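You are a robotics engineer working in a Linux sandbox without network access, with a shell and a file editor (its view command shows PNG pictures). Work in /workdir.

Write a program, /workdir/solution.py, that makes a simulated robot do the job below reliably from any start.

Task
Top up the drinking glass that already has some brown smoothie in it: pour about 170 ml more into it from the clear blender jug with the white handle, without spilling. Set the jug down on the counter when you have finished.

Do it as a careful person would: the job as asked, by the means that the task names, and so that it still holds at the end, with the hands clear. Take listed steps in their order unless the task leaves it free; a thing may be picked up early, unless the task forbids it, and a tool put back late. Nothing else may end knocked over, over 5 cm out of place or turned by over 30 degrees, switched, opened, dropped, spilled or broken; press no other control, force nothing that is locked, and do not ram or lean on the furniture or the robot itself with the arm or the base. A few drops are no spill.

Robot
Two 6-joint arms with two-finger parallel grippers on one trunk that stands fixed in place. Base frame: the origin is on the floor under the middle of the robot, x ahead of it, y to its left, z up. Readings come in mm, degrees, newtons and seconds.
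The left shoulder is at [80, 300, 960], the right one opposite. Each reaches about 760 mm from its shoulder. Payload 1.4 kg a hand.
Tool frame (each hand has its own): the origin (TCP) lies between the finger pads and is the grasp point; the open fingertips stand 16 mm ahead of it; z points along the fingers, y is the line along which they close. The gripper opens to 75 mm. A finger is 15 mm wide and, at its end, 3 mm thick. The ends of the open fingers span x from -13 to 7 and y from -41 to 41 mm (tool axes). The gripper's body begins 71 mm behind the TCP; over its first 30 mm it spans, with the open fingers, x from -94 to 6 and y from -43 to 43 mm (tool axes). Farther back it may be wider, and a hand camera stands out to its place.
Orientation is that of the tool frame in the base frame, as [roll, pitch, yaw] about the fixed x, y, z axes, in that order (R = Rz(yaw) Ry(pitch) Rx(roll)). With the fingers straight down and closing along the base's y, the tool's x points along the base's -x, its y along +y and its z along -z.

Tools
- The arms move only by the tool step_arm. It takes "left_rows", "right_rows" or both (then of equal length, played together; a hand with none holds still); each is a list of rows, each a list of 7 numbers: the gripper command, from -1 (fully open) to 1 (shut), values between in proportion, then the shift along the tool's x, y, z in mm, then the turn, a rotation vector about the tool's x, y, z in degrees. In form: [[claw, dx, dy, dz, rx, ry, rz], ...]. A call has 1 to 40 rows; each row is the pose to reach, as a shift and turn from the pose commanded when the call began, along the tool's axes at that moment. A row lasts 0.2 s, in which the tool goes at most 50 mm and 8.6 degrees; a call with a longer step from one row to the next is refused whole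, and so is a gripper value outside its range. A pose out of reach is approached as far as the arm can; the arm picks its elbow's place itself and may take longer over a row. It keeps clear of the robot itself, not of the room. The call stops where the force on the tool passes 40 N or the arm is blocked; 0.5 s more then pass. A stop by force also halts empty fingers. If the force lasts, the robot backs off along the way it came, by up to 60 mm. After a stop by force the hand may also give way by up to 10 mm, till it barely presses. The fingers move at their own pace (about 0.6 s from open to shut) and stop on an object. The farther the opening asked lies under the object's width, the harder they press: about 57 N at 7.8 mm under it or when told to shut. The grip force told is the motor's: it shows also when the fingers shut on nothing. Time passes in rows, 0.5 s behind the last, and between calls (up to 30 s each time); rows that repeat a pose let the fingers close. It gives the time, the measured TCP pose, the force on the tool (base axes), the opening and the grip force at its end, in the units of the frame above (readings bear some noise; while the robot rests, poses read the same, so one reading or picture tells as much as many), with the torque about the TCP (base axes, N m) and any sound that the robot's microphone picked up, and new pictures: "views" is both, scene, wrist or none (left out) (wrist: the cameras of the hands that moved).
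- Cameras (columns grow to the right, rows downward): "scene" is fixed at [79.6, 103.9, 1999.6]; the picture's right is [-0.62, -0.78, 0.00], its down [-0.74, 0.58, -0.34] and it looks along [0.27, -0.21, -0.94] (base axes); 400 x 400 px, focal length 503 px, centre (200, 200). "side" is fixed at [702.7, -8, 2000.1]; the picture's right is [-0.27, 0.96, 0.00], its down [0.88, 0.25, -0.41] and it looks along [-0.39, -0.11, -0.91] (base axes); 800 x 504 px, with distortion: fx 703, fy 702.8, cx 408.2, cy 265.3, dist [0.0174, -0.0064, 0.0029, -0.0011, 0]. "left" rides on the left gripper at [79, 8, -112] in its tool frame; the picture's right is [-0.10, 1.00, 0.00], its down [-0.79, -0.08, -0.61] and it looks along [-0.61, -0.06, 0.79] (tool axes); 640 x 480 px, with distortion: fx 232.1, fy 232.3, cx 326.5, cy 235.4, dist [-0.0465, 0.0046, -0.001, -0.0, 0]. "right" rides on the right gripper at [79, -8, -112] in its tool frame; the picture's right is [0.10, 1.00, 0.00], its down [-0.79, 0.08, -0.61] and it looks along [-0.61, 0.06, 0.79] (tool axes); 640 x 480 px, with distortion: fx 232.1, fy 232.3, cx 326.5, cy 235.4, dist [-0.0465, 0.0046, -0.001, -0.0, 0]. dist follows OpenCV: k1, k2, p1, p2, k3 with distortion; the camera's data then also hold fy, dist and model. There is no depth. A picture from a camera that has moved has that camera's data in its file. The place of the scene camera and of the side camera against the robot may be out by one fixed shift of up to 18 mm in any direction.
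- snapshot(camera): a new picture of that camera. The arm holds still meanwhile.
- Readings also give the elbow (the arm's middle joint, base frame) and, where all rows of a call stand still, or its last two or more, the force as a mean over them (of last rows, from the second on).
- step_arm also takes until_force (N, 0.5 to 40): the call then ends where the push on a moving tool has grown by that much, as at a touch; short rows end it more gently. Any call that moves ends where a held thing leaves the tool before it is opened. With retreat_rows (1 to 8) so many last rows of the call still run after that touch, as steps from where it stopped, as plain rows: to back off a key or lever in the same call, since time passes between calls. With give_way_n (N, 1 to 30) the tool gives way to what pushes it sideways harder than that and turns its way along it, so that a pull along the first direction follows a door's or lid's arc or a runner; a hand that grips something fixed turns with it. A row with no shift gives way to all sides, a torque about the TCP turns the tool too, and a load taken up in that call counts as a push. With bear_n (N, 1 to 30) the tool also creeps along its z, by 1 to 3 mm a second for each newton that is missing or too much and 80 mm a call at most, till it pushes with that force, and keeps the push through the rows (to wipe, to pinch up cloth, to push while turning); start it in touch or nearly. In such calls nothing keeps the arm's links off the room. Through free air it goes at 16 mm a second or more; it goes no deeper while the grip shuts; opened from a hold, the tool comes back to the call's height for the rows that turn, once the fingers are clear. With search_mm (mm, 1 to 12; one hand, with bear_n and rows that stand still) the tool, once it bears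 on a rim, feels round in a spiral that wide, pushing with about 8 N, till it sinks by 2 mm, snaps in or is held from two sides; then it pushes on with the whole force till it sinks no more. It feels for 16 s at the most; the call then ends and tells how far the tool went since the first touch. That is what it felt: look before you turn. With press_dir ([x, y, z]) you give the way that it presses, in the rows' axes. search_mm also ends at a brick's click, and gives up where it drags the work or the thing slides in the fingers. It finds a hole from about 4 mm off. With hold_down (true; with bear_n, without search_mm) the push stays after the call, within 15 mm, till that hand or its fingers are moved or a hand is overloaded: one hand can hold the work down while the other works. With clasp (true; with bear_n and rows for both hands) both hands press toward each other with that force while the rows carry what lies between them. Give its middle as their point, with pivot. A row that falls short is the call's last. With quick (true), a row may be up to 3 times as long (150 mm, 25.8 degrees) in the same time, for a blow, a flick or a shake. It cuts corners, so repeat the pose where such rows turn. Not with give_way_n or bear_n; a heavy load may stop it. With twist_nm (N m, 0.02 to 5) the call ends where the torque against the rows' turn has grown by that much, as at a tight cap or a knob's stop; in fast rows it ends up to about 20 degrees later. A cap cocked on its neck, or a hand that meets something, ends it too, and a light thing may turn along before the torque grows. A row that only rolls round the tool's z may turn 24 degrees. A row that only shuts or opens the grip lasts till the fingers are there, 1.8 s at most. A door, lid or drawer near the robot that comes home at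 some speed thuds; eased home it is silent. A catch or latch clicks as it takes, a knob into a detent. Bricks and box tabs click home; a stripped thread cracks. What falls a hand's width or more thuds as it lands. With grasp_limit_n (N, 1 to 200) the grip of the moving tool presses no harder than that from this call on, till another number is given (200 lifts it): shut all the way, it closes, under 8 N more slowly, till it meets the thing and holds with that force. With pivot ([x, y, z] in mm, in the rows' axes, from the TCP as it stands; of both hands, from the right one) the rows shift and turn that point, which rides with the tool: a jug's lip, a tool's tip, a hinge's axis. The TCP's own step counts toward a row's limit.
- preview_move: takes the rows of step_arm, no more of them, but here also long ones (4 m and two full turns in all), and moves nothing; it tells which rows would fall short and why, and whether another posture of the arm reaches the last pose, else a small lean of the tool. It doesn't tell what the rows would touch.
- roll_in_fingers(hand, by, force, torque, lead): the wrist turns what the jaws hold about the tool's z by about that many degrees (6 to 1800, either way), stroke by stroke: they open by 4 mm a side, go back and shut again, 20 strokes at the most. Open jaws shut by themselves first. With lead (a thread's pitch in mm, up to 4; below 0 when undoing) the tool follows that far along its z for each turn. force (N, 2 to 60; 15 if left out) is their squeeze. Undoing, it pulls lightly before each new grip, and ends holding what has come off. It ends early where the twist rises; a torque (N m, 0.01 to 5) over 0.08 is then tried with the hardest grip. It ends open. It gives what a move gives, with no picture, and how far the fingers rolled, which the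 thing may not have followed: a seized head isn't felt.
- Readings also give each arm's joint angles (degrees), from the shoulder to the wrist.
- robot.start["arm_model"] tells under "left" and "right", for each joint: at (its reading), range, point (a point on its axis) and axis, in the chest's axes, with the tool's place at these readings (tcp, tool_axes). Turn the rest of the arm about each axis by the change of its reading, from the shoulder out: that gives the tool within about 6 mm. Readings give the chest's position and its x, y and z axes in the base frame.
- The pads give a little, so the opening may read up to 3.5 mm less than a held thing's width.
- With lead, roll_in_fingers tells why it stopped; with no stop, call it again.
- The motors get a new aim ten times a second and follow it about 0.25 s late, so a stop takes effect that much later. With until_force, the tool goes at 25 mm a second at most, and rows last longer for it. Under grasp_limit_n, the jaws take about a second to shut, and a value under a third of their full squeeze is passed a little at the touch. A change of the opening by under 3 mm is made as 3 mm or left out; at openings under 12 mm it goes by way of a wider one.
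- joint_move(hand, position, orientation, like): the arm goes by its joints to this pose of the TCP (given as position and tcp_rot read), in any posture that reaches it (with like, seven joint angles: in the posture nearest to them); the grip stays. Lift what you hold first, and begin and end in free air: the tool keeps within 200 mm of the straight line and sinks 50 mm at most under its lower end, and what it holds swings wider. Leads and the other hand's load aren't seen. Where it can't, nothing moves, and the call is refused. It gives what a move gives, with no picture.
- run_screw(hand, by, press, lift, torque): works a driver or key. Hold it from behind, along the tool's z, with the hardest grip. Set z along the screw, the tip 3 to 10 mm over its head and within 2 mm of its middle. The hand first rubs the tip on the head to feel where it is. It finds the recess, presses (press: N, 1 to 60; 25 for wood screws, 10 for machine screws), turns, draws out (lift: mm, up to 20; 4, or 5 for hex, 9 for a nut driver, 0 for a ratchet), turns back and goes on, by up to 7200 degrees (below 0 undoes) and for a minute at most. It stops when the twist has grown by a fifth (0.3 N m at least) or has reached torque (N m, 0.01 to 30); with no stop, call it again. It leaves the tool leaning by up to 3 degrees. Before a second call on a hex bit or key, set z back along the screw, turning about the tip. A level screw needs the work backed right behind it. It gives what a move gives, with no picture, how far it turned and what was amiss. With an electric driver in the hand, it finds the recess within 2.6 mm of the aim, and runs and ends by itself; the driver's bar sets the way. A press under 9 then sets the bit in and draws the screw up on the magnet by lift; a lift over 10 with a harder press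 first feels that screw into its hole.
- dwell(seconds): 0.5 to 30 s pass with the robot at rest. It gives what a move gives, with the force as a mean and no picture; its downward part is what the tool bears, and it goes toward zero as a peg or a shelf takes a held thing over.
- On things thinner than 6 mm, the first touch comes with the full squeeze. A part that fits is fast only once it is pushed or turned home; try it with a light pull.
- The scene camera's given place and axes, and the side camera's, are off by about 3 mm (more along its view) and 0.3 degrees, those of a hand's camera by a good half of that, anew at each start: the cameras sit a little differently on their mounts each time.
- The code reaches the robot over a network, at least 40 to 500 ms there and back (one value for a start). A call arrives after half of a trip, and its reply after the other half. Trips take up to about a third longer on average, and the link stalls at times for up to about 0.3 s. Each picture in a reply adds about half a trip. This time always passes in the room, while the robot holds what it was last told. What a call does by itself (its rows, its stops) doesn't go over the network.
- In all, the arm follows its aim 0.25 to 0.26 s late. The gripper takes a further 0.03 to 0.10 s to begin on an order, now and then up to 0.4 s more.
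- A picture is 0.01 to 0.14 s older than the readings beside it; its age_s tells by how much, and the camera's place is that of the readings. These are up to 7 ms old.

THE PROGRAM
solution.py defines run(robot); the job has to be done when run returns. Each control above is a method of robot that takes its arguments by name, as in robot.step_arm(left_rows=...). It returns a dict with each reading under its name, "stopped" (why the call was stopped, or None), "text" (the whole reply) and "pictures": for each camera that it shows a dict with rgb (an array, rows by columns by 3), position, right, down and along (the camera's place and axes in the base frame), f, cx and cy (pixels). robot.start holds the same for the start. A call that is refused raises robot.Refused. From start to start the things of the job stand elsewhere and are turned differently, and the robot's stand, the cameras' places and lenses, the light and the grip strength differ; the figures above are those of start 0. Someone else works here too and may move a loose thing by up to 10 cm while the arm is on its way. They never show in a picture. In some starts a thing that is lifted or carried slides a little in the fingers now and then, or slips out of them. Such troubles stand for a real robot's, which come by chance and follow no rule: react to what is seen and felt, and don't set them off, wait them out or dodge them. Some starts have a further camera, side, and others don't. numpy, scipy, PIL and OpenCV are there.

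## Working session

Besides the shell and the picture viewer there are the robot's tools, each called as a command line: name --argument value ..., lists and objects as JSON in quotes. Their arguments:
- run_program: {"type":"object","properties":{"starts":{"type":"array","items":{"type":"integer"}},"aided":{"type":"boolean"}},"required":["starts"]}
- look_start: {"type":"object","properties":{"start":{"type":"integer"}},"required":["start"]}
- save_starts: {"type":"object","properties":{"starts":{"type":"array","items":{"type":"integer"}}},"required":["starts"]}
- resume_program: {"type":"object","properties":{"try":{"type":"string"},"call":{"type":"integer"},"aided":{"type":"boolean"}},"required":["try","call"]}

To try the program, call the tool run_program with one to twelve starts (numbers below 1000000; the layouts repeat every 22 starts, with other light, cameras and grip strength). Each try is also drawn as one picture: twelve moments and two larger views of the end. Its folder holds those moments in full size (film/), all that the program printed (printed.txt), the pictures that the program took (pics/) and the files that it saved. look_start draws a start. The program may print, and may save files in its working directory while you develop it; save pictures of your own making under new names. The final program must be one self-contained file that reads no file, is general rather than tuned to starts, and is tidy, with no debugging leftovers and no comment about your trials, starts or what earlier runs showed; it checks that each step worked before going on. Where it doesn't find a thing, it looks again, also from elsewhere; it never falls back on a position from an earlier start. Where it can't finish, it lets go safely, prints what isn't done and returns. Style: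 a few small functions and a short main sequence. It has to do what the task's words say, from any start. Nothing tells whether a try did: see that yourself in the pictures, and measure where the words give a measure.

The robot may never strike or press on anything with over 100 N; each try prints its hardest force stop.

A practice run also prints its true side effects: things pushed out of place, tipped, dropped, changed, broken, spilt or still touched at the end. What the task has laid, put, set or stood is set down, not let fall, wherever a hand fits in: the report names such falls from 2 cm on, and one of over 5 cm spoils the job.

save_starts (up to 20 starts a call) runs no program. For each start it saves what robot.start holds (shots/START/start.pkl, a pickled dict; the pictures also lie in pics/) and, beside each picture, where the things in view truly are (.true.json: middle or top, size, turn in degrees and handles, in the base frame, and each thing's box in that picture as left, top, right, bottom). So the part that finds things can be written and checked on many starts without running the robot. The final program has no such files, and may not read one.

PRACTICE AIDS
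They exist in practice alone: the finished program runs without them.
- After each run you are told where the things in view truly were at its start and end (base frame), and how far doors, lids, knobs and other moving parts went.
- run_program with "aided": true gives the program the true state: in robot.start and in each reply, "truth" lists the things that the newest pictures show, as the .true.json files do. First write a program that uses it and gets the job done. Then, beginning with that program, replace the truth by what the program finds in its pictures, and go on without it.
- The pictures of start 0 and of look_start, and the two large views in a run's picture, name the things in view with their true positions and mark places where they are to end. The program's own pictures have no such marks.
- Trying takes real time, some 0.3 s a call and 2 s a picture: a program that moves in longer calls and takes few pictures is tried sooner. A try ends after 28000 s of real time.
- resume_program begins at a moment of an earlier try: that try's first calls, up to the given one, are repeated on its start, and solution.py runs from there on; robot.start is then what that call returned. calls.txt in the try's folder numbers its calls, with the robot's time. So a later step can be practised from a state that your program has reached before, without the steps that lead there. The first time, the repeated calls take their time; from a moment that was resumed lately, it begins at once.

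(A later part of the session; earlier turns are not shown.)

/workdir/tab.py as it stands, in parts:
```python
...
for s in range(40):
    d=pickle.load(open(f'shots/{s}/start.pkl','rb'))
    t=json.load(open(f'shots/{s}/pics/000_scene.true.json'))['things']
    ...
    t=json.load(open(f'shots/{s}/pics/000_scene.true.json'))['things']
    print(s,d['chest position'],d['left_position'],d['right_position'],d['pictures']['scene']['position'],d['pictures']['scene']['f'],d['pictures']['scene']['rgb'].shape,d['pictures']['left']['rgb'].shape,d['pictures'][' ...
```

View /workdir/v/m0.png

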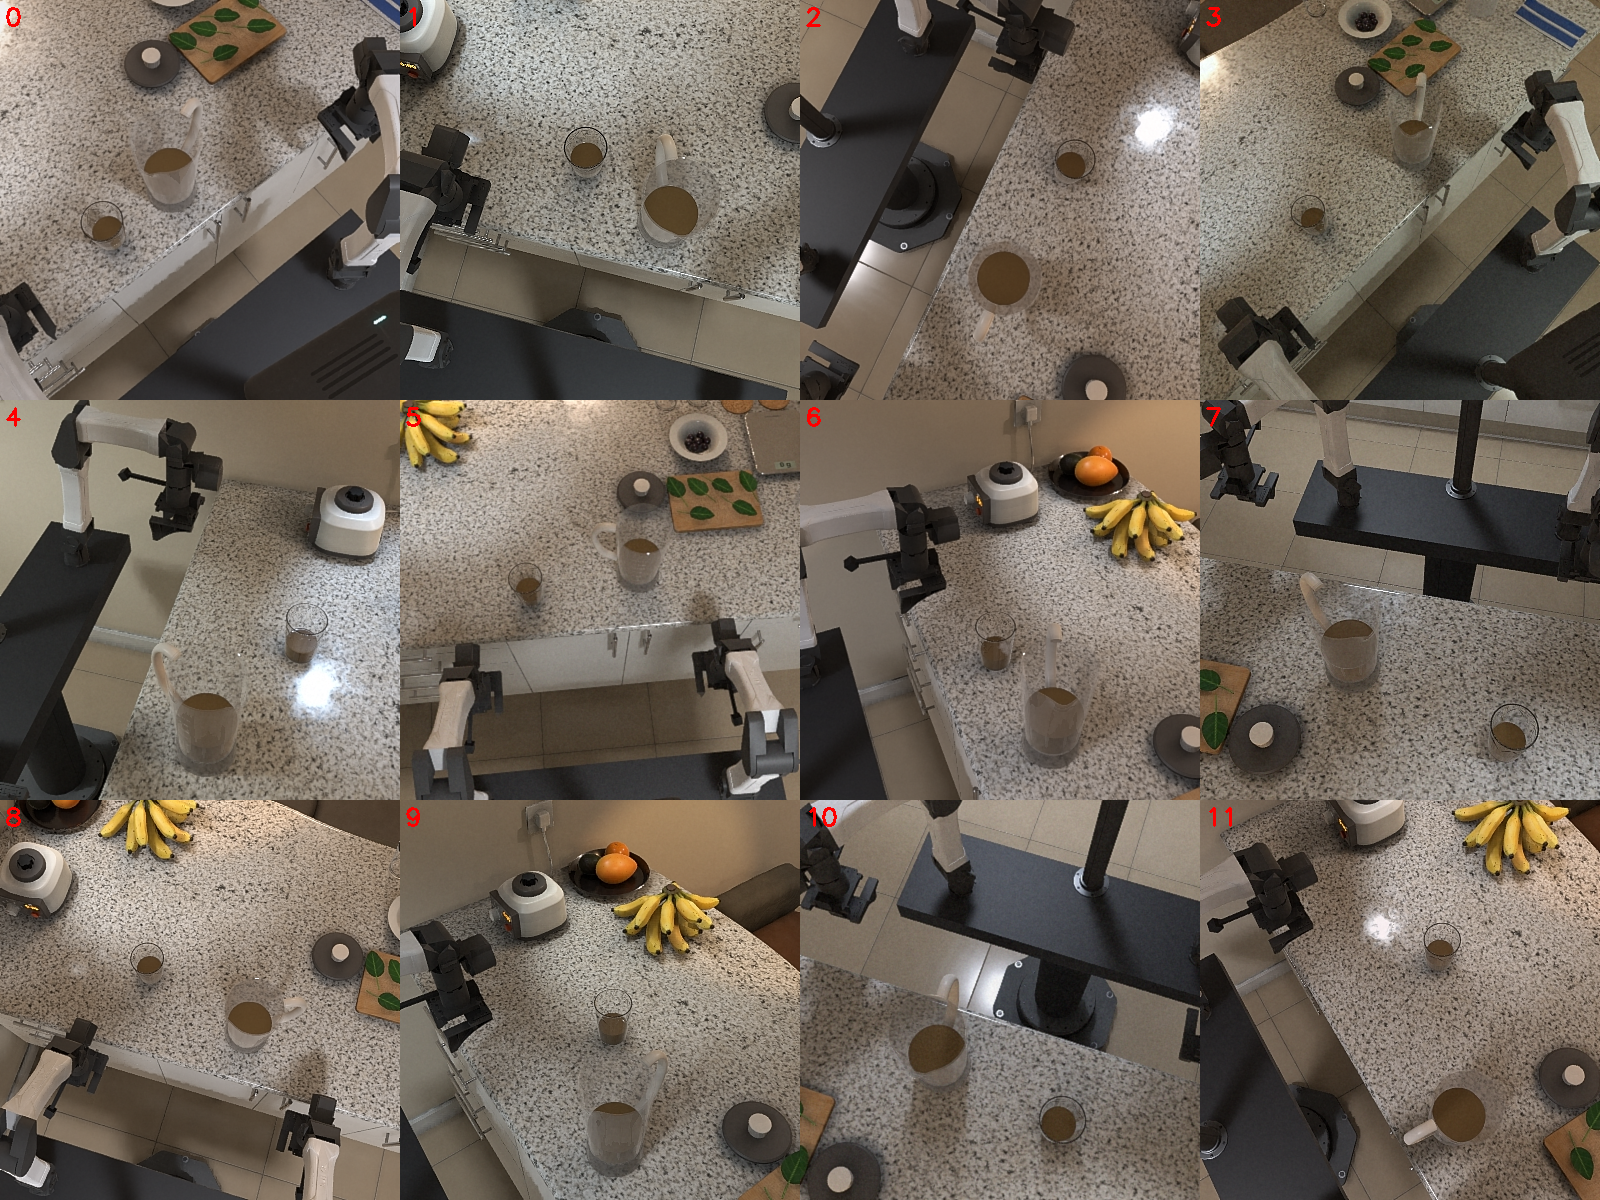

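View /workdir/v/m1.png

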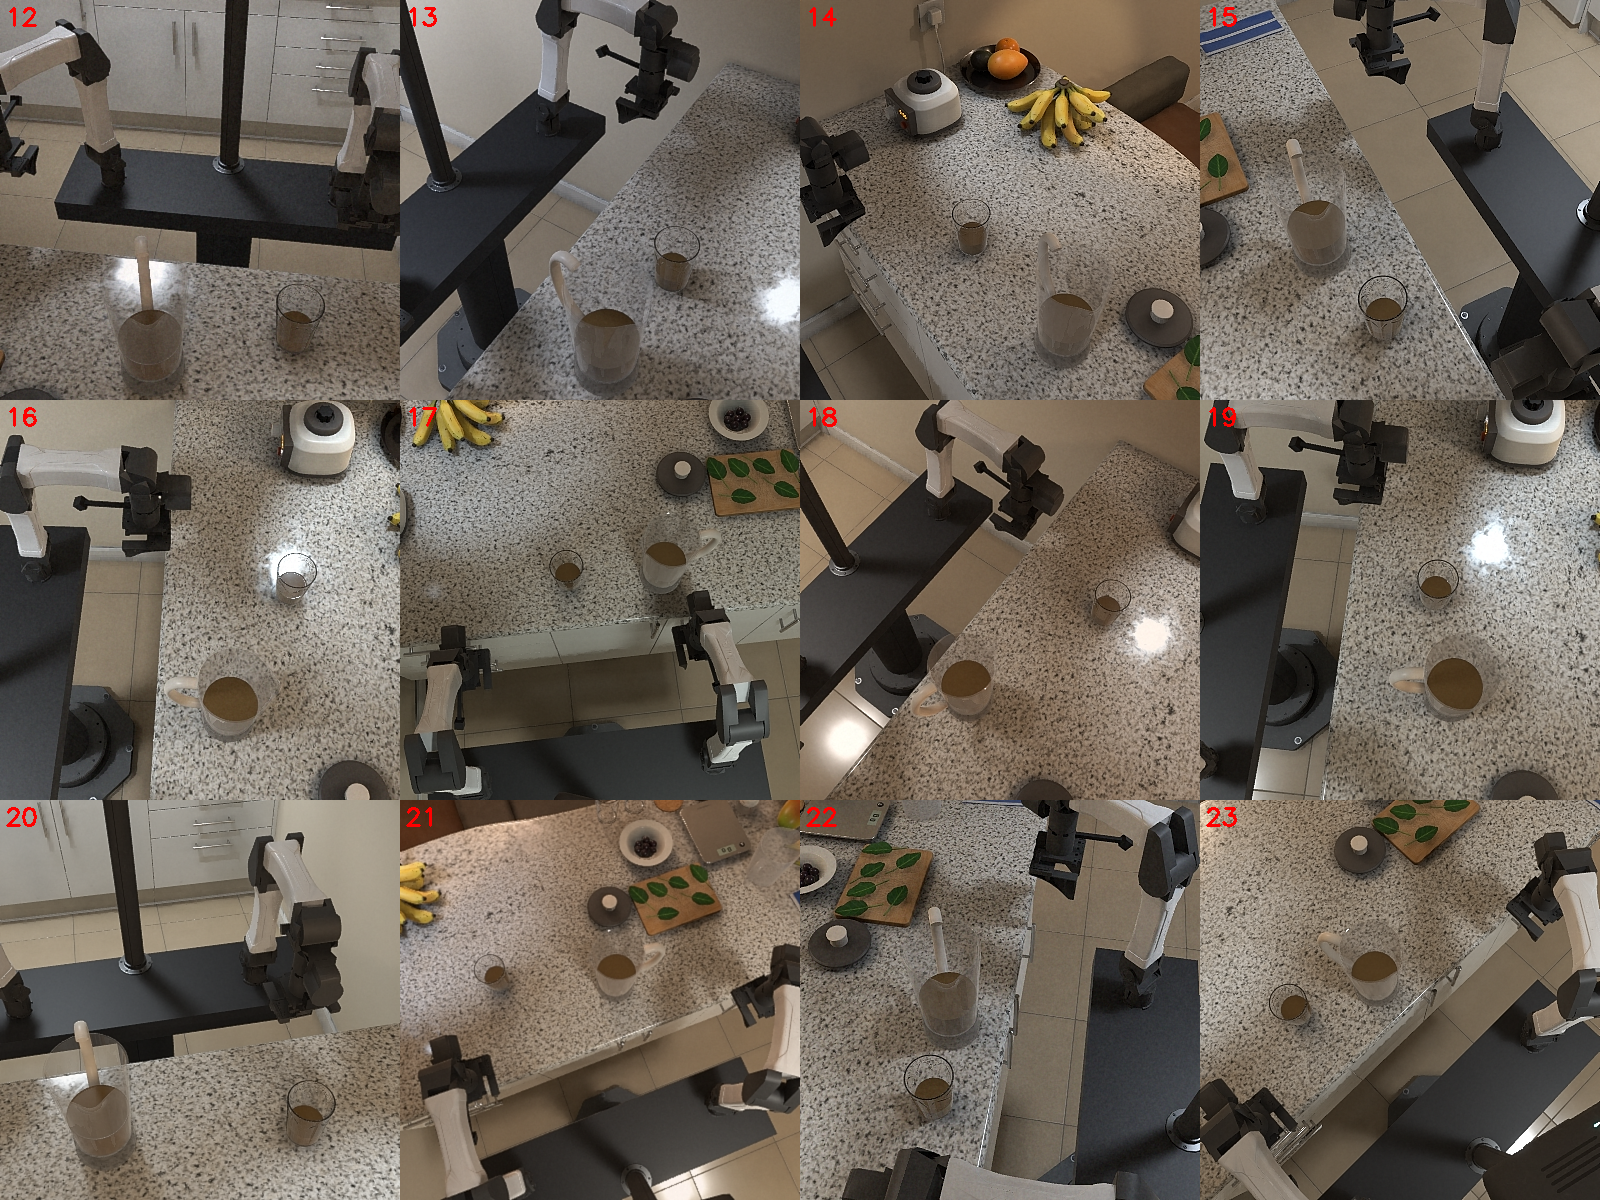

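```bash
cd /workdir; cat > mont2.py <<'E'
import pickle, numpy as np, cv2, json
ims=[]
for s in range(40):
    d=pickle.load(open(f'shots/{s}/start.pkl','rb'))
    if 'side' not in d['pictures']: continue
    p=d['pictures']['side']
    t=json.load(open(f'shots/{s}/pics/000_side.true.json'))['things']
    j=[x for x in t if 'jug' in x['name']][0]
    print(s,p['position'],p['f'],p['rgb'].shape,j.get('box'))
    if 'box' not in j: continue
    l,tp,r,b=j['box']; c=((l+r)//2,(tp+b)//2); h=max(r-l,b-tp)//2+10
    im=cv2.getRectSubPix(p['rgb'],(2*h,2*h),(float(c[0]),float(c[1])))[:,:,::-1]
    im=cv2.resize(im,(400,400),interpolation=cv2.INTER_CUBIC)
    cv2.putText(im,str(s),(5,25),0,0.8,(0,0,255),2)
    ims.append(im)
cv2.imwrite(f'v/m0.png',np.vstack([np.hstack(ims[i*4:i*4+4]) for i in range(3)]))
E
python3 mont2.py
```

```text
0 [ 702.7   -8.  2000.1] 703.0 (504, 800, 3) [297, 284, 455, 421]
3 [ 712.  -288.5 2025.5] 558.9 (504, 800, 3) [293, 304, 381, 433]
4 [ 190.4  -42.6 2074.6] 703.0 (504, 800, 3) [498, 234, 610, 368]
5 [ 485.9 -484.  2276.7] 703.0 (504, 800, 3) [433, 295, 514, 422]
6 [ 440.   119.3 2062. ] 693.4 (504, 800, 3) [260, 234, 365, 392]
7 [ 288.6 -109.5 2102.3] 703.0 (504, 800, 3) [441, 232, 546, 358]
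8 [ 673.8  134.7 1990. ] 703.0 (504, 800, 3) [240, 191, 391, 324]
9 [ 387.   147.9 2072.4] 703.0 (504, 800, 3) [344, 190, 486, 310]
10 [ 133.6 -178.4 2032.5] 703.0 (504, 800, 3) [483, 240, 596, 388]
11 [ 638.2  201.7 2030.3] 703.0 (504, 800, 3) [278, 121, 408, 264]
12 [ 216.4 -207.6 2066.1] 703.0 (504, 800, 3) [473, 220, 576, 363]
13 [ 747.3   62.3 2040.4] 703.0 (504, 800, 3) [252, 245, 379, 379]
14 [ 494.4  -19.2 2105.4] 703.0 (504, 800, 3) [408, 145, 557, 244]
15 [ 667.6 -324.1 2032.4] 655.4 (504, 800, 3) [372, 312, 489, 438]
17 [ 702.    52.3 1990.7] 703.0 (504, 800, 3) [214, 226, 350, 363]
18 [ 135.8   38.6 2042.8] 703.0 (504, 800, 3) [392, 165, 535, 302]
20 [ 149.6   71.8 2039.1] 703.0 (504, 800, 3) [398, 126, 496, 272]
22 [ 103.1 -233.5 2013.9] 703.0 (504, 800, 3) [420, 232, 567, 372]
26 [ 581.   202.6 2072.5] 703.0 (504, 800, 3) [304, 169, 445, 301]
27 [ 514.7  233.7 1993.5] 703.0 (504, 800, 3) [255, 103, 365, 269]
28 [ 692.6   52.3 2025.8] 703.0 (504, 800, 3) [287, 274, 417, 402]
30 [ 583.5 -298.8 2327.1] 703.0 (504, 800, 3) [394, 277, 473, 399]
33 [ 486.  -160.7 2092.9] 703.0 (504, 800, 3) [277, 336, 410, 441]
34 [ 543.2 -193.3 2106.7] 703.0 (504, 800, 3) [401, 303, 553, 405]
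35 [ 239.4 -290.3 2048.8] 703.0 (504, 800, 3) [477, 270, 611, 400]
36 [ 729.8  107.8 2045.7] 703.0 (504, 800, 3) [239, 251, 357, 384]
37 [ 282.  -199.5 2075.5] 703.0 (504, 800, 3) [456, 226, 571, 353]
38 [ 227.2   71.1 2067.1] 703.0 (504, 800, 3) [457, 207, 561, 361]
```

View /workdir/v/m0.png

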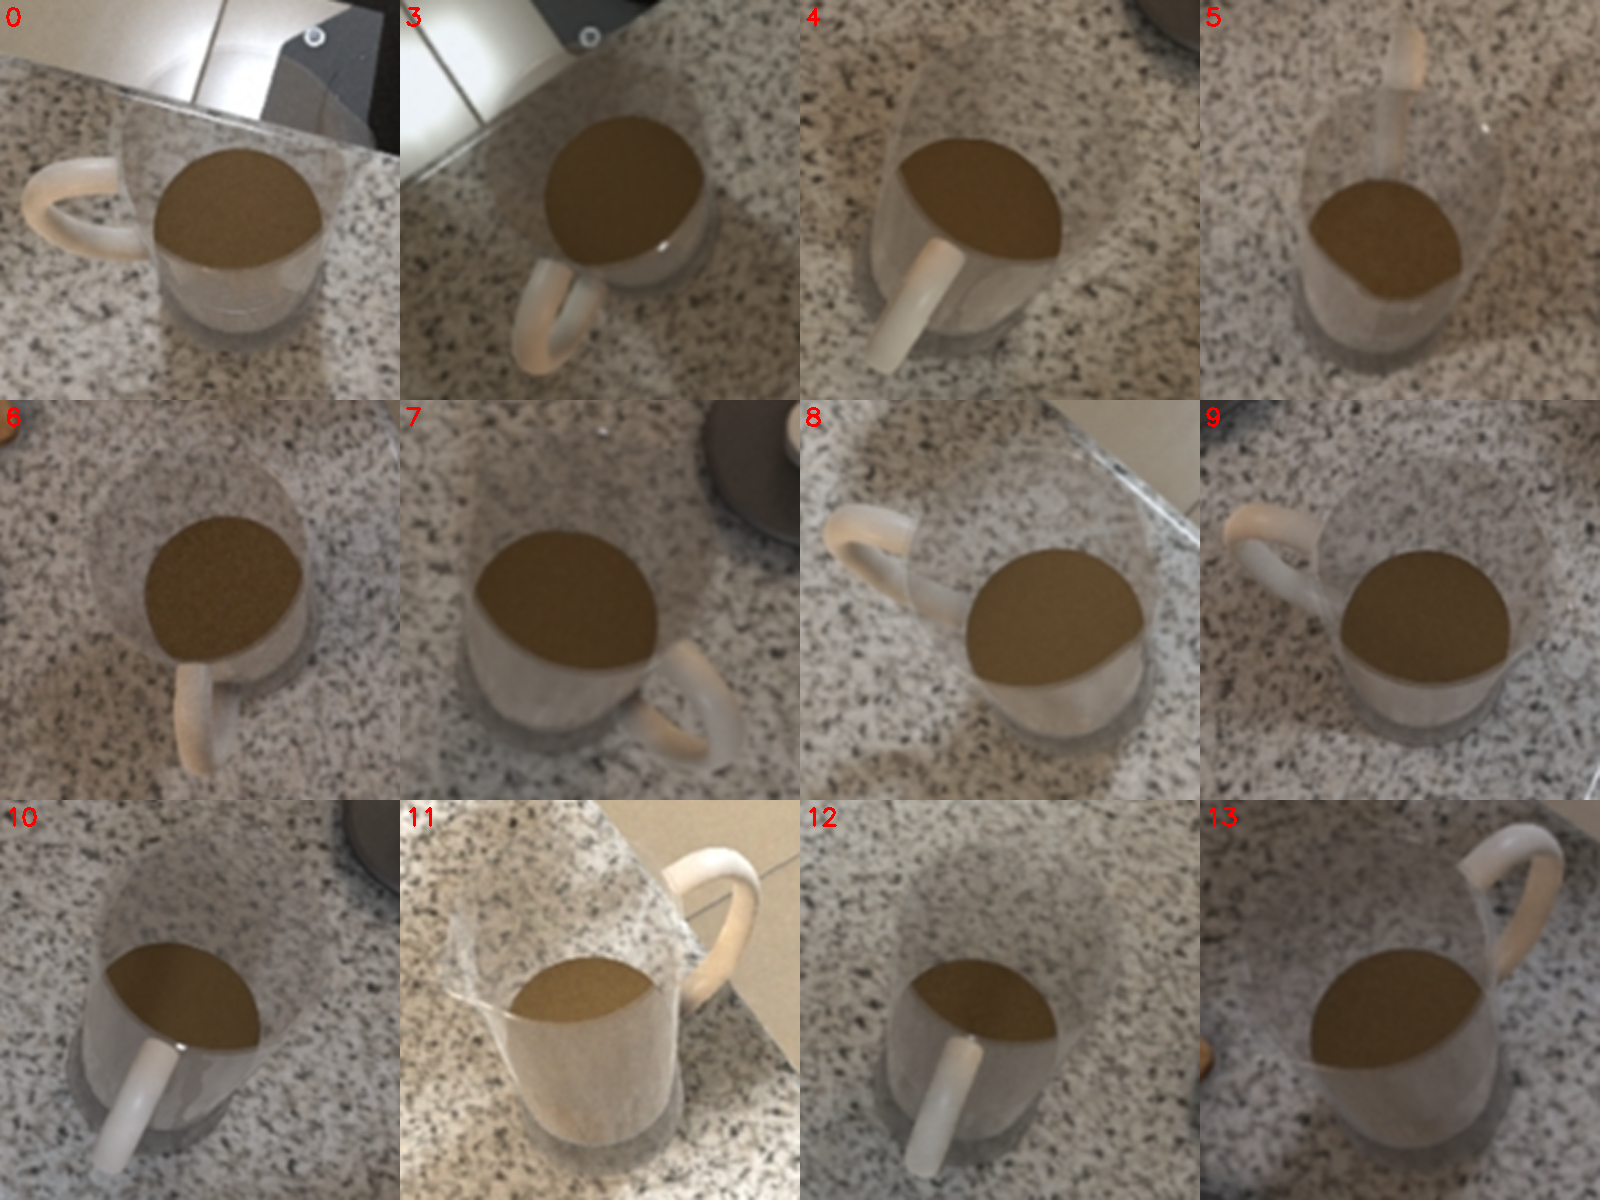

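```bash
cd /workdir; cat > kin0.py <<'E'
import pickle, numpy as np
from scipy.spatial.transform import Rotation as Rot
np.set_printoptions(precision=3,suppress=True)
def fk(m,q):
    R=np.eye(3);t=np.zeros(3);pts=[];axs=[]
    for i in range(7):
        a=np.array(m['axis'][i]);p=np.array(m['point'][i])
        pts.append(R@p+t);axs.append(R@a)
        if not a.any(): continue
        Ri=Rot.from_rotvec(a/np.linalg.norm(a)*np.radians(q[i]-m['at'][i])).as_matrix()
        t=R@(p-Ri@p)+t;R=R@Ri
    return R@np.array(m['tcp'])+t,R@np.array(m['tool_axes']).T,pts,axs
for s in (0,5,7):
  d=pickle.load(open(f'shots/{s}/start.pkl','rb'))
  for h in ('left','right'):
    m=d['arm_model'][h]
    p,R,pts,axs=fk(m,[0,0,0,90,0,90,0])
    print(s,h,m['at'],p,R.ravel())
    if s==0:
      for a,b in zip(pts,axs): print('   ',a,b)
E
python3 kin0.py
```

```text
0 left [-0.29, 4.75, 0.0, 87.59, 84.68, 89.65, -0.25] [565.336 300.004 280.099] [ 0.  0.  1. -0.  1. -0. -1. -0.  0.]
    [ 60.  300.  -40.9] [ 0.  0. -1.]
    [ 80.    299.999   0.   ] [0. 1. 0.]
    [ 80.    299.999   0.   ] [0. 0. 0.]
    [ 79.939 299.99  264.002] [ 0.  1. -0.]
    [324.994 299.938 324.057] [ 0.  1. -0.]
    [399.048 300.017 363.562] [-0.  0.  1.]
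    [434.343 300.019 324.072] [-1.  0. -0.]
0 right [-36.18, 1.36, 0.0, 90.8, 87.52, 90.4, -35.98] [ 565.357 -300.084  279.826] [-0.  0.  1. -0.  1. -0. -1. -0. -0.]
    [  60.  -300.   -40.9] [0. 0. 1.]
    [  80.042 -299.961    0.   ] [0. 1. 0.]
    [  80.042 -299.961    0.   ] [0. 0. 0.]
    [  79.997 -299.996  263.973] [ 0.  1. -0.]
    [ 325.068 -299.991  323.953] [ 0.  1. -0.]
    [ 398.99  -300.035  363.463] [ 0. -0. -1.]
    [ 434.37  -299.982  323.88 ] [ 1. -0. -0.]
5 left [0.29, 7.53, 0.0, 117.4, 55.75, 90.3, -0.25] [565.243 299.957 280.002] [-0.  0.  1.  0.  1. -0. -1.  0.  0.]
5 right [-0.32, 7.96, 0.0, 118.37, 53.49, 90.3, -0.26] [ 565.34  -300.058  279.915] [-0.  0.  1. -0.  1. -0. -1.  0. -0.]
7 left [0.24, 4.83, 0.0, 87.43, 87.7, 90.38, -0.29] [565.37 300.   280.07] [ 0.  0.  1. -0.  1. -0. -1. -0.  0.]
7 right [-36.24, 1.42, 0.0, 90.79, 87.63, 90.47, -35.82] [ 565.38  -300.059  279.942] [-0.  0.  1. -0.  1. -0. -1.  0. -0.]
```

```bash
cd /workdir; cat > lib.py <<'E'
import numpy as np, cv2, pickle, time
from scipy.spatial.transform import Rotation as Rot
np.set_printoptions(precision=2,suppress=True,linewidth=160)
EX,EY,EZ=np.eye(3)
def rot(axis,deg): return Rot.from_rotvec(np.asarray(axis,float)*np.radians(deg)).as_matrix()
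def unit(v): v=np.asarray(v,float); return v/np.linalg.norm(v)
def rpy(a): return Rot.from_euler('xyz',a,degrees=True).as_matrix()
def to_rpy(R): return Rot.from_matrix(R).as_euler('xyz',degrees=True)
def rvec(R): return Rot.from_matrix(R).as_rotvec(degrees=True)
FWD=np.array([[0,0,1.],[0,1,0],[-1,0,0]])
def aim(yaw,pitch,roll=0): return rot(EZ,yaw)@rot(EY,pitch)@rot(EX,roll)@FWD
LO=np.array([-148,-88,2,-88,2,-118.]);HI=np.array([173,118,175,88,178,118.])
SIDE={'left':1,'right':-1}
def fk(hand,q):
    s=SIDE[hand]
    R=rot(EZ,-s*q[0]);p=np.array([60,300.*s,960])+R@[20,0,0];pts=[p]
    R=R@rot(EY,q[1]);p=p+R@[0,0,264];pts.append(p)
    R=R@rot(EY,q[2]-90);p=p+R@[245,0,60];pts.append(p)
    R=R@rot(EY,q[3]);p=p+R@[74,0,0];pts.append(p)
    R=R@rot(EZ,s*(q[4]-90))@rot(EX,-s*q[5])
    return p+R@[166.3,0,-44],R@FWD,pts
def ik(hand,p,R):
    s=SIDE[hand];R=R@FWD.T
    w=p-R@[166.3,0,-44]-[60,300.*s,960]
    a1=np.degrees(np.arctan2(w[1],w[0]))
    M=rot(EZ,-a1)@R
    a5=np.degrees(np.arcsin(np.clip(M[1,0],-1,1)))
    ph=np.degrees(np.arctan2(-M[2,0],M[0,0]))
    a6=np.degrees(np.arctan2(-M[1,2],M[1,1]))
    r=np.hypot(w[0],w[1])-20-74*np.cos(np.radians(ph));z=w[2]+74*np.sin(np.radians(ph))
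    d=np.hypot(r,z);L=np.hypot(245,60)
    if d>264+L-1 or d<30: return None
    q2=np.degrees(np.arctan2(r,z)-np.arccos((264**2+d*d-L*L)/(2*264*d)))
    q3=np.degrees(np.pi-np.arccos((264**2+L*L-d*d)/(2*264*L))+np.arctan2(60,245))
    q4=(ph-(q2+q3-90)+180)%360-180
    return np.array([-s*a1,q2,q3,q4,90+s*a5,-s*a6])
def margin(hand,p,R):
    q=ik(hand,p,R)
    if q is None: return -99
    lo=LO.copy();lo[2]=14
    return min((q-lo).min(),(HI-q).min())
class Arm:
    def __init__(s,robot,hand):
        s.robot,s.hand=robot,hand;s.claw=-1;s.take(robot.start);s.cp,s.cR=s.p.copy(),s.R.copy()
    def take(s,r):
        h=s.hand;s.r=r;s.p=np.array(r[h+'_position']);s.R=rpy(r[h+'_tcp_rot']);s.q=np.delete(r[h+'_joint angles'],2)
        s.F=np.array(r[h+'_ft_force']);s.M=np.array(r[h+'_moment']);s.gap=r[h+'_finger_gap']
        if r.get('stopped'): print('STOP',r['stopped'])
        return r
    def show(s,tag=''):
        print(tag,s.hand,'t',s.r['t'],'p',s.p,'dp',s.p-s.cp,'dR',rvec(s.R@s.cR.T),'q',s.q,'F',s.F,'M',s.M,'gap',s.gap,s.r[s.hand+'_grasp_force'])
    def play(s,poses,**kw):
        for i in range(0,len(poses),40):
            ch=poses[i:i+40]
            rows=[[s.claw]+list(map(float,s.cR.T@(p-s.cp)))+list(map(float,rvec(s.cR.T@R))) for p,R in ch]
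            k=dict(kw)
            if i+40<len(poses): k.pop('views',None)
            r=s.take(s.robot.step_arm(**{s.hand+'_rows':rows},**k))
            s.cp,s.cR=np.array(ch[-1][0],float),ch[-1][1]
            if r['stopped']: s.cp,s.cR=s.p.copy(),s.R.copy();break
        return r
    def line(s,p,R=None,v=30,w=6,hold=1,**kw):
        p=np.array(p,float);R=s.cR if R is None else R
        rv=rvec(R@s.cR.T);n=int(max(1,np.ceil(np.linalg.norm(p-s.cp)/v),np.ceil(np.linalg.norm(rv)/w)))
        ps=[(s.cp+(p-s.cp)*k/n,Rot.from_rotvec(rv*k/n,degrees=True).as_matrix()@s.cR) for k in range(1,n+1)]
        return s.play(ps+[(p,R)]*hold,**kw)
    def joints(s,p,R,v=35,w=6,**kw):
        q0=ik(s.hand,s.cp,s.cR);q1=ik(s.hand,np.array(p,float),R)
        for n in range(2,400):
            ps=[fk(s.hand,q0+(q1-q0)*k/n)[:2] for k in range(n+1)]
            if all(np.linalg.norm(a[0]-b[0])<v and np.linalg.norm(rvec(a[1]@b[1].T))<w for a,b in zip(ps,ps[1:])): break
        return s.play(ps[1:]+[ps[-1]],**kw)
    def grip(s,c,n=4,**kw):
        s.claw=c;return s.play([(s.cp,s.cR)]*n,**kw)
def cam_pose(hand,c,R): return np.array(c,float)-R@[79,8*SIDE[hand],-112]
def thing(r,name):
    return [t for t in r['truth'] if name in t['name']][0]
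E
cat > t1.py <<'E'
from lib import *
d=pickle.load(open('shots/0/start.pkl','rb'))
for h in SIDE:
    q=np.delete(d[h+'_joint angles'],2);p,R,_=fk(h,q);print(p,to_rpy(R),ik(h,p,R),q)
    for k in range(2):
        q=np.random.uniform(LO+20,HI-20)*[.3,.5,1,1,1,1];p,R,_=fk(h,q);print(q,ik(h,p,R))
E
python3 t1.py
cat > e1.py <<'E'
def run(robot):
    print(robot.start['truth'])
    L,Rr=Arm(robot,'left'),Arm(robot,'right')
    J=thing(robot.start,'jug');G=thing(robot.start,'glass')
    j=np.array(J['centre']);g=np.array(G['centre'])
    print(robot.preview_move(right_rows=[[-1,0,0,-100,0,0,0]])['text'])
    Rr.line(Rr.p+[0,0,80]);Rr.show()
    for yaw,pitch,dist,dz in [(0,0,260,50),(25,0,260,50),(25,30,260,150)]:
        R=aim(yaw,pitch);c=j-dist*rot(EZ,yaw)@EX+[0,0,dz]
        p=cam_pose('right',c,R);print(ik('right',p,R))
        r=Rr.joints(p,R,views='wrist');Rr.show()
    print(r['text'])
    L.line(L.p+[0,0,80]);L.show()
    for yaw,pitch,dist,dz in [(-40,0,220,30),(-40,20,190,90),(-40,45,150,160)]:
        R=aim(yaw,pitch);c=g-dist*rot(EZ,yaw)@EX+[0,0,dz]
        p=cam_pose('left',c,R);print(ik('left',p,R))
        r=L.joints(p,R,views='wrist');L.show()
E
cat lib.py e1.py > solution.py
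```

```text
[ 317.48  300.34 1030.96] [-179.61    3.   -179.9 ] [-0.3  4.7 87.6 84.7 89.6 -0.2] [-0.3  4.7 87.6 84.7 89.6 -0.2]
[-27.     6.66  57.02  -3.45 147.94  45.06] [-27.     6.66  57.02  -3.45 147.94  45.06]
[-37.18  41.4  145.42 -16.11 113.8  -61.99] [-37.18  41.4  145.42 -16.11 113.8  -61.99]
[ 237.09 -463.1  1034.17] [-179.5     0.01  179.8 ] [-36.2   1.4  90.8  87.5  90.4 -36. ] [-36.2   1.4  90.8  87.5  90.4 -36. ]
[-19.13 -25.97 117.76 -47.42 149.04   6.65] [-19.13 -25.97 117.76 -47.42 149.04   6.65]
[37.91  3.71 99.22 51.23 83.51 70.59] [37.91  3.71 99.22 51.23 83.51 70.59]
```

run_program --starts '[21]' --aided true

```text
start 21: the program crashed; ended at 17 s after 8 calls; force stops 0; side effects: none; picture: runs/003_start21/film.png
truly, at the start (base frame, mm): blender jug middle [493.0, -170.0, 1063.0], turned 82.0 degrees; patterned glass middle [627.0, 173.0, 997.0], turned -30.0 degrees; top left drawer middle [574.0, 495.0, 813.0], slid to 0.0 (shut 0.0, open 475.0); pulse button middle [603.0, 590.0, 986.0], slid to -0.0 (shut 0.0, open 4.0); spinach leaf middle [643.0, -363.0, 960.0], turned -101.0 degrees; spinach leaf middle [656.0, -486.0, 958.0], turned -124.0 degrees; dish cloth middle [465.0, -828.0, 941.0], its own corners [[350.0, -784.0, 941.0], [351.0, -785.0, 943.0], [569.0, -769.0, 943.0], [569.0, -767.0, 941.0]], 52% lying open
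truly, at the end (base frame, mm): blender jug middle [493.0, -170.0, 1063.0], turned 82.0 degrees; patterned glass middle [627.0, 173.0, 997.0], turned -30.0 degrees; spinach leaf middle [643.0, -363.0, 960.0], turned -101.0 degrees; top left drawer middle [574.0, 495.0, 813.0], slid to 0.0 (shut 0.0, open 475.0); banana middle [936.0, 347.0, 981.0], turned -90.0 degrees; pulse button middle [603.0, 590.0, 986.0], slid to -0.0 (shut 0.0, open 4.0); banana middle [925.0, 390.0, 1024.0], turned -90.0 degrees; banana middle [954.0, 339.0, 1026.0], turned -90.0 degrees; blender lid middle [730.0, -220.0, 964.0], turned -90.0 degrees; spinach leaf middle [718.0, -324.0, 959.0], turned 21.0 degrees; banana middle [977.0, 322.0, 980.0], turned -90.0 degrees; wooden board middle [685.0, -422.0, 948.0], turned -90.0 degrees; banana middle [927.0, 420.0, 979.0], turned -90.0 degrees; spinach leaf middle [717.0, -391.0, 959.0], turned 38.0 degrees; spinach leaf middle [656.0, -486.0, 958.0], turned -124.0 degrees; blender base middle [697.0, 625.0, 1005.0], turned -90.0 degrees
truly, parts that move: top left drawer slides from 0 (shut) to 475 (open) mm: 0 at the start, 0 to 0 on the way, 0 at the end; pulse button slides from 0 (shut) to 4 (open) mm: -0 at the start, -0 to -0 on the way, -0 at the end; blender speed dial turns from 0 (shut) to 135 (open) degrees: 0 at the start, 0 to 0 on the way, 0 at the end; drive coupling turns from 0 (shut) to 360 (open) degrees: 0 at the start, 0 to 0 on the way, 0 at the end
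 345.5 -162.2 1112.4] dp [  0.5  -0.2 -79.6] dR [-0.79  0.1   0.2 ] q [ 49.1 -38.3 144.4 -15.9 138.9  -0.7] F [2.8 0.9 1.6] M [-0.12  0.03  0.06] gap 75.0 0.0
[  1.75 -44.64 127.94   6.7   66.75  -0.  ]
 right t 8.2 p [ 355.3 -224.7 1113.7] dp [ -0.19   0.6  -78.3 ] dR [-0.27 -0.75  0.  ] q [  2.  -49.5 147.8  -8.9  67.   -0.3] F [2.  2.4 3.4] M [-0.01  0.06 -0.04] gap 75.0 0.0
[  9.19 -13.53  75.51  58.99  76.35  -8.06]
 right t 10.3 p [ 378.  -214.  1144.5] dp [  0.31   0.95 -80.92] dR [ 0.3  -0.41 -0.03] q [  9.4 -23.6 103.9  40.2  76.5  -7.7] F [-0.6 -1.8 -1.4] M [ 0.04 -0.01 -0.01] gap 75.0 0.0
t: 10.3
left_position: [306.5, 297.9, 1033.2]
left_tcp_rot: [-179.7, 0.3, 179.6]
left_ft_force: [0.6, 0.1, -0.2]
left_moment: [0.03, 0.03, -0.01]
left_finger_gap: 75.0
left_grasp_force: 0.1
left_joint angles: [0.3, 4.8, 0.0, 87.4, 87.5, 89.7, -0.1]
left_elbow: [101.9, 300.0, 1223.1]
right_position: [378.0, -214.0, 1144.5]
right_tcp_rot: [179.8, 60.5, -155.2]
right_ft_force: [-0.6, -1.8, -1.4]
right_moment: [0.04, -0.01, -0.01]
right_finger_gap: 75.0
right_grasp_force: 0.0
right_joint angles: [9.4, -23.6, 0.0, 103.9, 40.2, 76.5, -7.7]
right_elbow: [-24.9, -314.0, 1202.2]
right joints allow a turn about the tool's z of: [130.0, -110.0]
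chest position: [-0.0, -0.0, 960.0]
chest axes: [[1.0, 0.0, 0.0], [0.0, 1.0, 0.0], [0.0, 0.0, 1.0]]
 left t 11.3 p [ 306.2  297.8 1033.3] dp [ -0.3  -0.2 -79.9] dR [ 0.   0.1 -0.1] q [ 0.3  4.8 87.4 87.6 89.7 -0.1] F [-2.7 -0.2 -1. ] M [-0.01 -0.04 -0.02] gap 75.0 0.0
[ -7.     4.13 116.53 -30.66  43.     0.  ]
 left t 15.5 p [ 540.1  237.2 1046.9] dp [  0.98   0.91 -59.1 ] dR [-0.06 -2.5   0.4 ] q [ -7.1  10.5 126.5 -49.8  43.4   0.5] F [-3.  -0.3  5.8] M [0.39 0.78 0.15] gap 75.0 0.0
[  0.73  16.12  78.74  20.32  53.5  -15.62]
 left t 17.3 p [ 576.5  205.4 1047.3] dp [ -1.13   1.42 -75.63] dR [-0.11 -0.7   0.04] q [  0.5  15.5  97.3   1.6  53.3 -15.6] F [-4.   0.5 -1.2] M [-0.04 -0.01 -0.03] gap 75.0 0.0
None
Traceback (most recent call last):
  File "solution.py", line 94, in run
    r=L.joints(p,R,views='wrist');L.show()
  File "solution.py", line 70, in joints
    ps=[fk(s.hand,q0+(q1-q0)*k/n)[:2] for k in range(n+1)]
                      ~~^~~
TypeError: unsupported operand type(s) for -: 'NoneType' and 'float'
```

```bash
cd /workdir; ls runs/003_start21 runs/003_start21/*/; cut -c1-600 runs/003_start21/calls.txt; sed -n 2,12p runs/003_start21/printed.txt | cut -c1-600
```

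```text
runs/003_start21:
calls.txt
film
film.png
pics
printed.txt
solution.py

runs/003_start21/film/:
00_0s.png
01_0s.png
02_6s.png
03_6s.png
04_6s.png
05_11s.png
06_11s.png
07_17s.png
08_17s.png
09_17s.png
10_17s.png
11_17s.png

runs/003_start21/pics/:
000_left.json
000_left.png
000_right.json
000_right.png
000_scene.json
000_scene.png
003_right.json
003_right.png
005_right.json
005_right.png
006_right.json
006_right.png
009_left.json
009_left.png
010_left.json
010_left.png
1 0.1 s preview_move
2 1.0 s step_arm
3 6.1 s step_arm
4 8.2 s step_arm
5 10.3 s step_arm
6 11.3 s step_arm
7 15.5 s step_arm
8 17.3 s step_arm
right hand would fall short: row 1 (row 1: joint 4 at its end (1 is at the shoulder); short by 99.0 mm and 0.0 degrees; no clear posture reaches the last pose from here; it does with the tool turned by [-21.0, -21.0, 0.0] degrees about the base axes)
 right t 1.0 p [ 236.5 -462.8 1034.9] dp [ -0.2   0.2 -79.9] dR [0.  0.1 0. ] q [-36.2   1.3  90.7  87.6  90.5 -35.9] F [-0.1  1.3 -1.6] M [-0.01 -0.03  0.  ] gap 75.0 0.1
[ 49.3  -36.27 125.53   0.74 139.3   -0.  ]
 right t 6.1 p [ 345.5 -162.2 1112.4] dp [  0.5  -0.2 -79.6] dR [-0.79  0.1   0.2 ] q [ 49.1 -38.3 144.4 -15.9 138.9  -0.7] F [2.8 0.9 1.6] M [-0.12  0.03  0.06] gap 75.0 0.0
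[  1.75 -44.64 127.94   6.7   66.75  -0.  ]
 right t 8.2 p [ 355.3 -224.7 1113.7] dp [ -0.19   0.6  -78.3 ] dR [-0.27 -0.75  0.  ] q [  2.  -49.5 147.8  -8.9  67.   -0.3] F [2.  2.4 3.4] M [-0.01  0.06 -0.04] gap 75.0 0.0
[  9.19 -13.53  75.51  58.99  76.35  -8.06]
 right t 10.3 p [ 378.  -214.  1144.5] dp [  0.31   0.95 -80.92] dR [ 0.3  -0.41 -0.03] q [  9.4 -23.6 103.9  40.2  76.5  -7.7] F [-0.6 -1.8 -1.4] M [ 0.04 -0.01 -0.01] gap 75.0 0.0
t: 10.3
left_position: [306.5, 297.9, 1033.2]
left_tcp_rot: [-179.7, 0.3, 179.6]
```

```bash
cd /workdir; cat > grid.py <<'E'
import sys,cv2,numpy as np,os
# usage: grid.py out cols scale files...
out,cols,sc=sys.argv[1],int(sys.argv[2]),float(sys.argv[3])
ims=[]
for f in sys.argv[4:]:
    im=cv2.imread(f);im=cv2.resize(im,None,fx=sc,fy=sc,interpolation=cv2.INTER_AREA if sc<1 else cv2.INTER_CUBIC)
    cv2.putText(im,os.path.basename(f)[:-4],(3,14),0,0.5,(0,0,255),1);ims.append(im)
H=max(i.shape[0] for i in ims);W=max(i.shape[1] for i in ims)
ims=[np.pad(i,((0,H-i.shape[0]),(0,W-i.shape[1]),(0,0))) for i in ims]
while len(ims)%cols: ims.append(0*ims[0])
cv2.imwrite(out,np.vstack([np.hstack(ims[i:i+cols]) for i in range(0,len(ims),cols)]))
E
P=runs/003_start21/pics; python3 grid.py v/a.png 2 1 $P/003_right.png $P/006_right.png $P/009_left.png $P/010_left.png
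```

```text
(no output)
```

View /workdir/v/a.png

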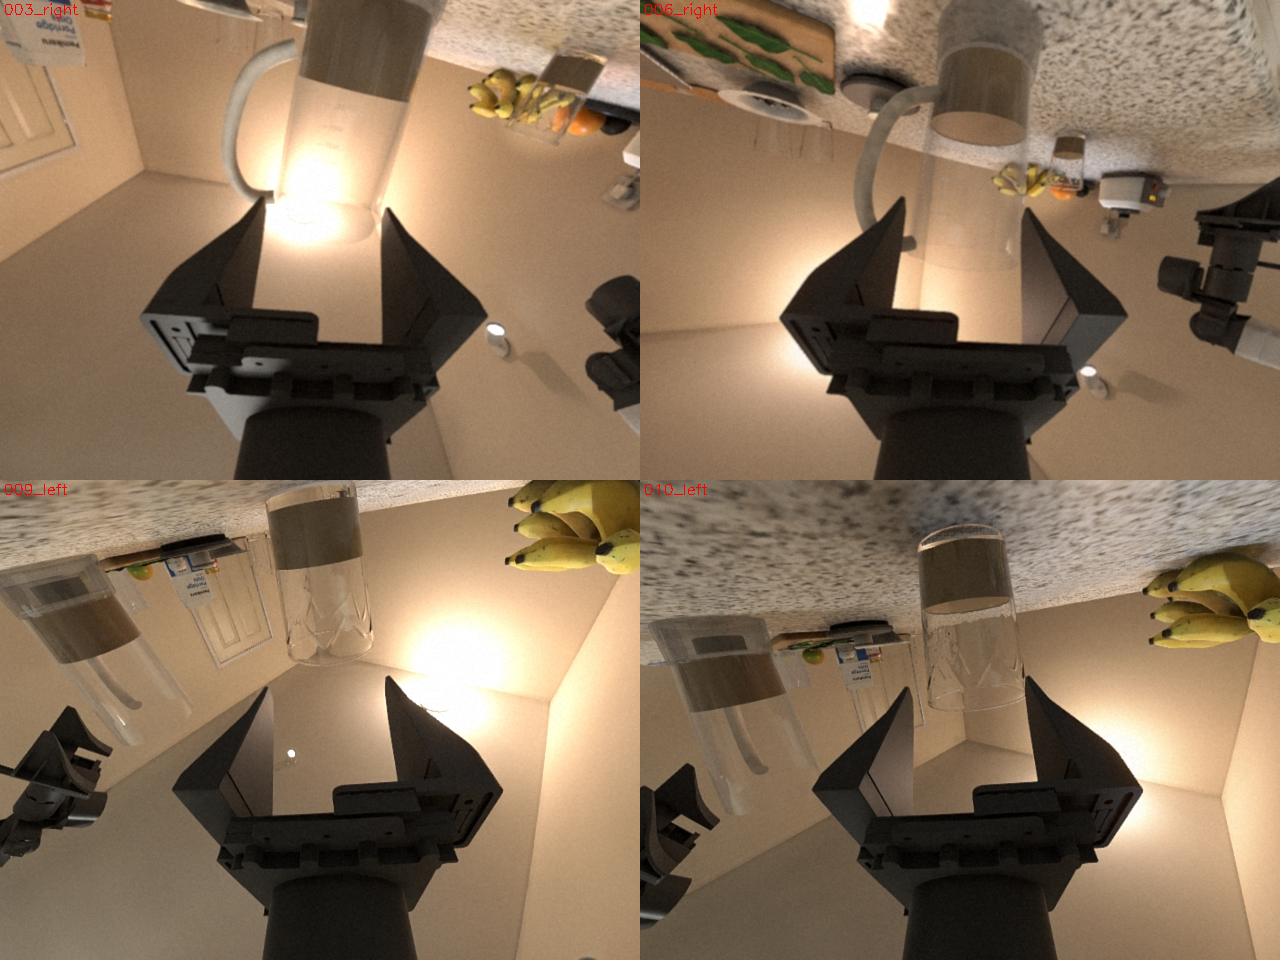

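```bash
cd /workdir; cat > dev.py <<'E'
from lib import *
import json
def load(f):
    d=json.load(open(f+'.json'));d={k:(np.array(v) if isinstance(v,list) else v) for k,v in d.items()}
    d['rgb']=cv2.imread(f+'.png')[:,:,::-1].copy();return d
def proj(pic,P):
    d=np.asarray(P,float)-pic['position'];z=d@pic['along'];x=d@pic['right']/z;y=d@pic['down']/z
    if 'dist' in pic:
        k1,k2,p1,p2,k3=pic['dist'];r=x*x+y*y;k=1+r*(k1+r*(k2+r*k3))
        x,y=x*k+2*p1*x*y+p2*(r+2*x*x),y*k+p1*(r+2*y*y)+2*p2*x*y
    return np.stack([pic['cx']+pic['f']*x,pic['cy']+pic.get('fy',pic['f'])*y],-1)
def plane(pic,o,u,v,ur,vr,s):
    U,V=np.meshgrid(np.arange(ur[0],ur[1],1/s),np.arange(vr[1],vr[0],-1/s))
    m=proj(pic,np.asarray(o)+U[...,None]*u+V[...,None]*v).astype(np.float32)
    im=cv2.remap(pic['rgb'][:,:,::-1].copy(),m[...,0],m[...,1],cv2.INTER_CUBIC)
    return im
def gridlines(im,ur,vr,s,st=20):
    for u in range(int(np.ceil(ur[0]/st))*st,ur[1],st):
        for v in range(int(np.ceil(vr[0]/st))*st,vr[1],st):
            cv2.circle(im,(int((u-ur[0])*s),int((vr[1]-v)*s)),1,(0,0,255),-1)
        cv2.putText(im,str(u),(int((u-ur[0])*s)-10,12),0,.35,(255,0,0))
    for v in range(int(np.ceil(vr[0]/st))*st,vr[1],st): cv2.putText(im,str(v),(0,int((vr[1]-v)*s)+4),0,.35,(255,0,0))
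    return im
E
cat > t2.py <<'E'
from dev import *
P='runs/003_start21/pics/'
u=rot(EZ,82)@EX
a=[gridlines(plane(load(P+f),[493,-170,940],u,EZ,(-130,130),(-20,280),3),(-130,130),(-20,280),3) for f in ('003_right','006_right')]
cv2.imwrite('v/a.png',np.hstack(a))
E
python3 t2.py
```

```text
(no output)
```

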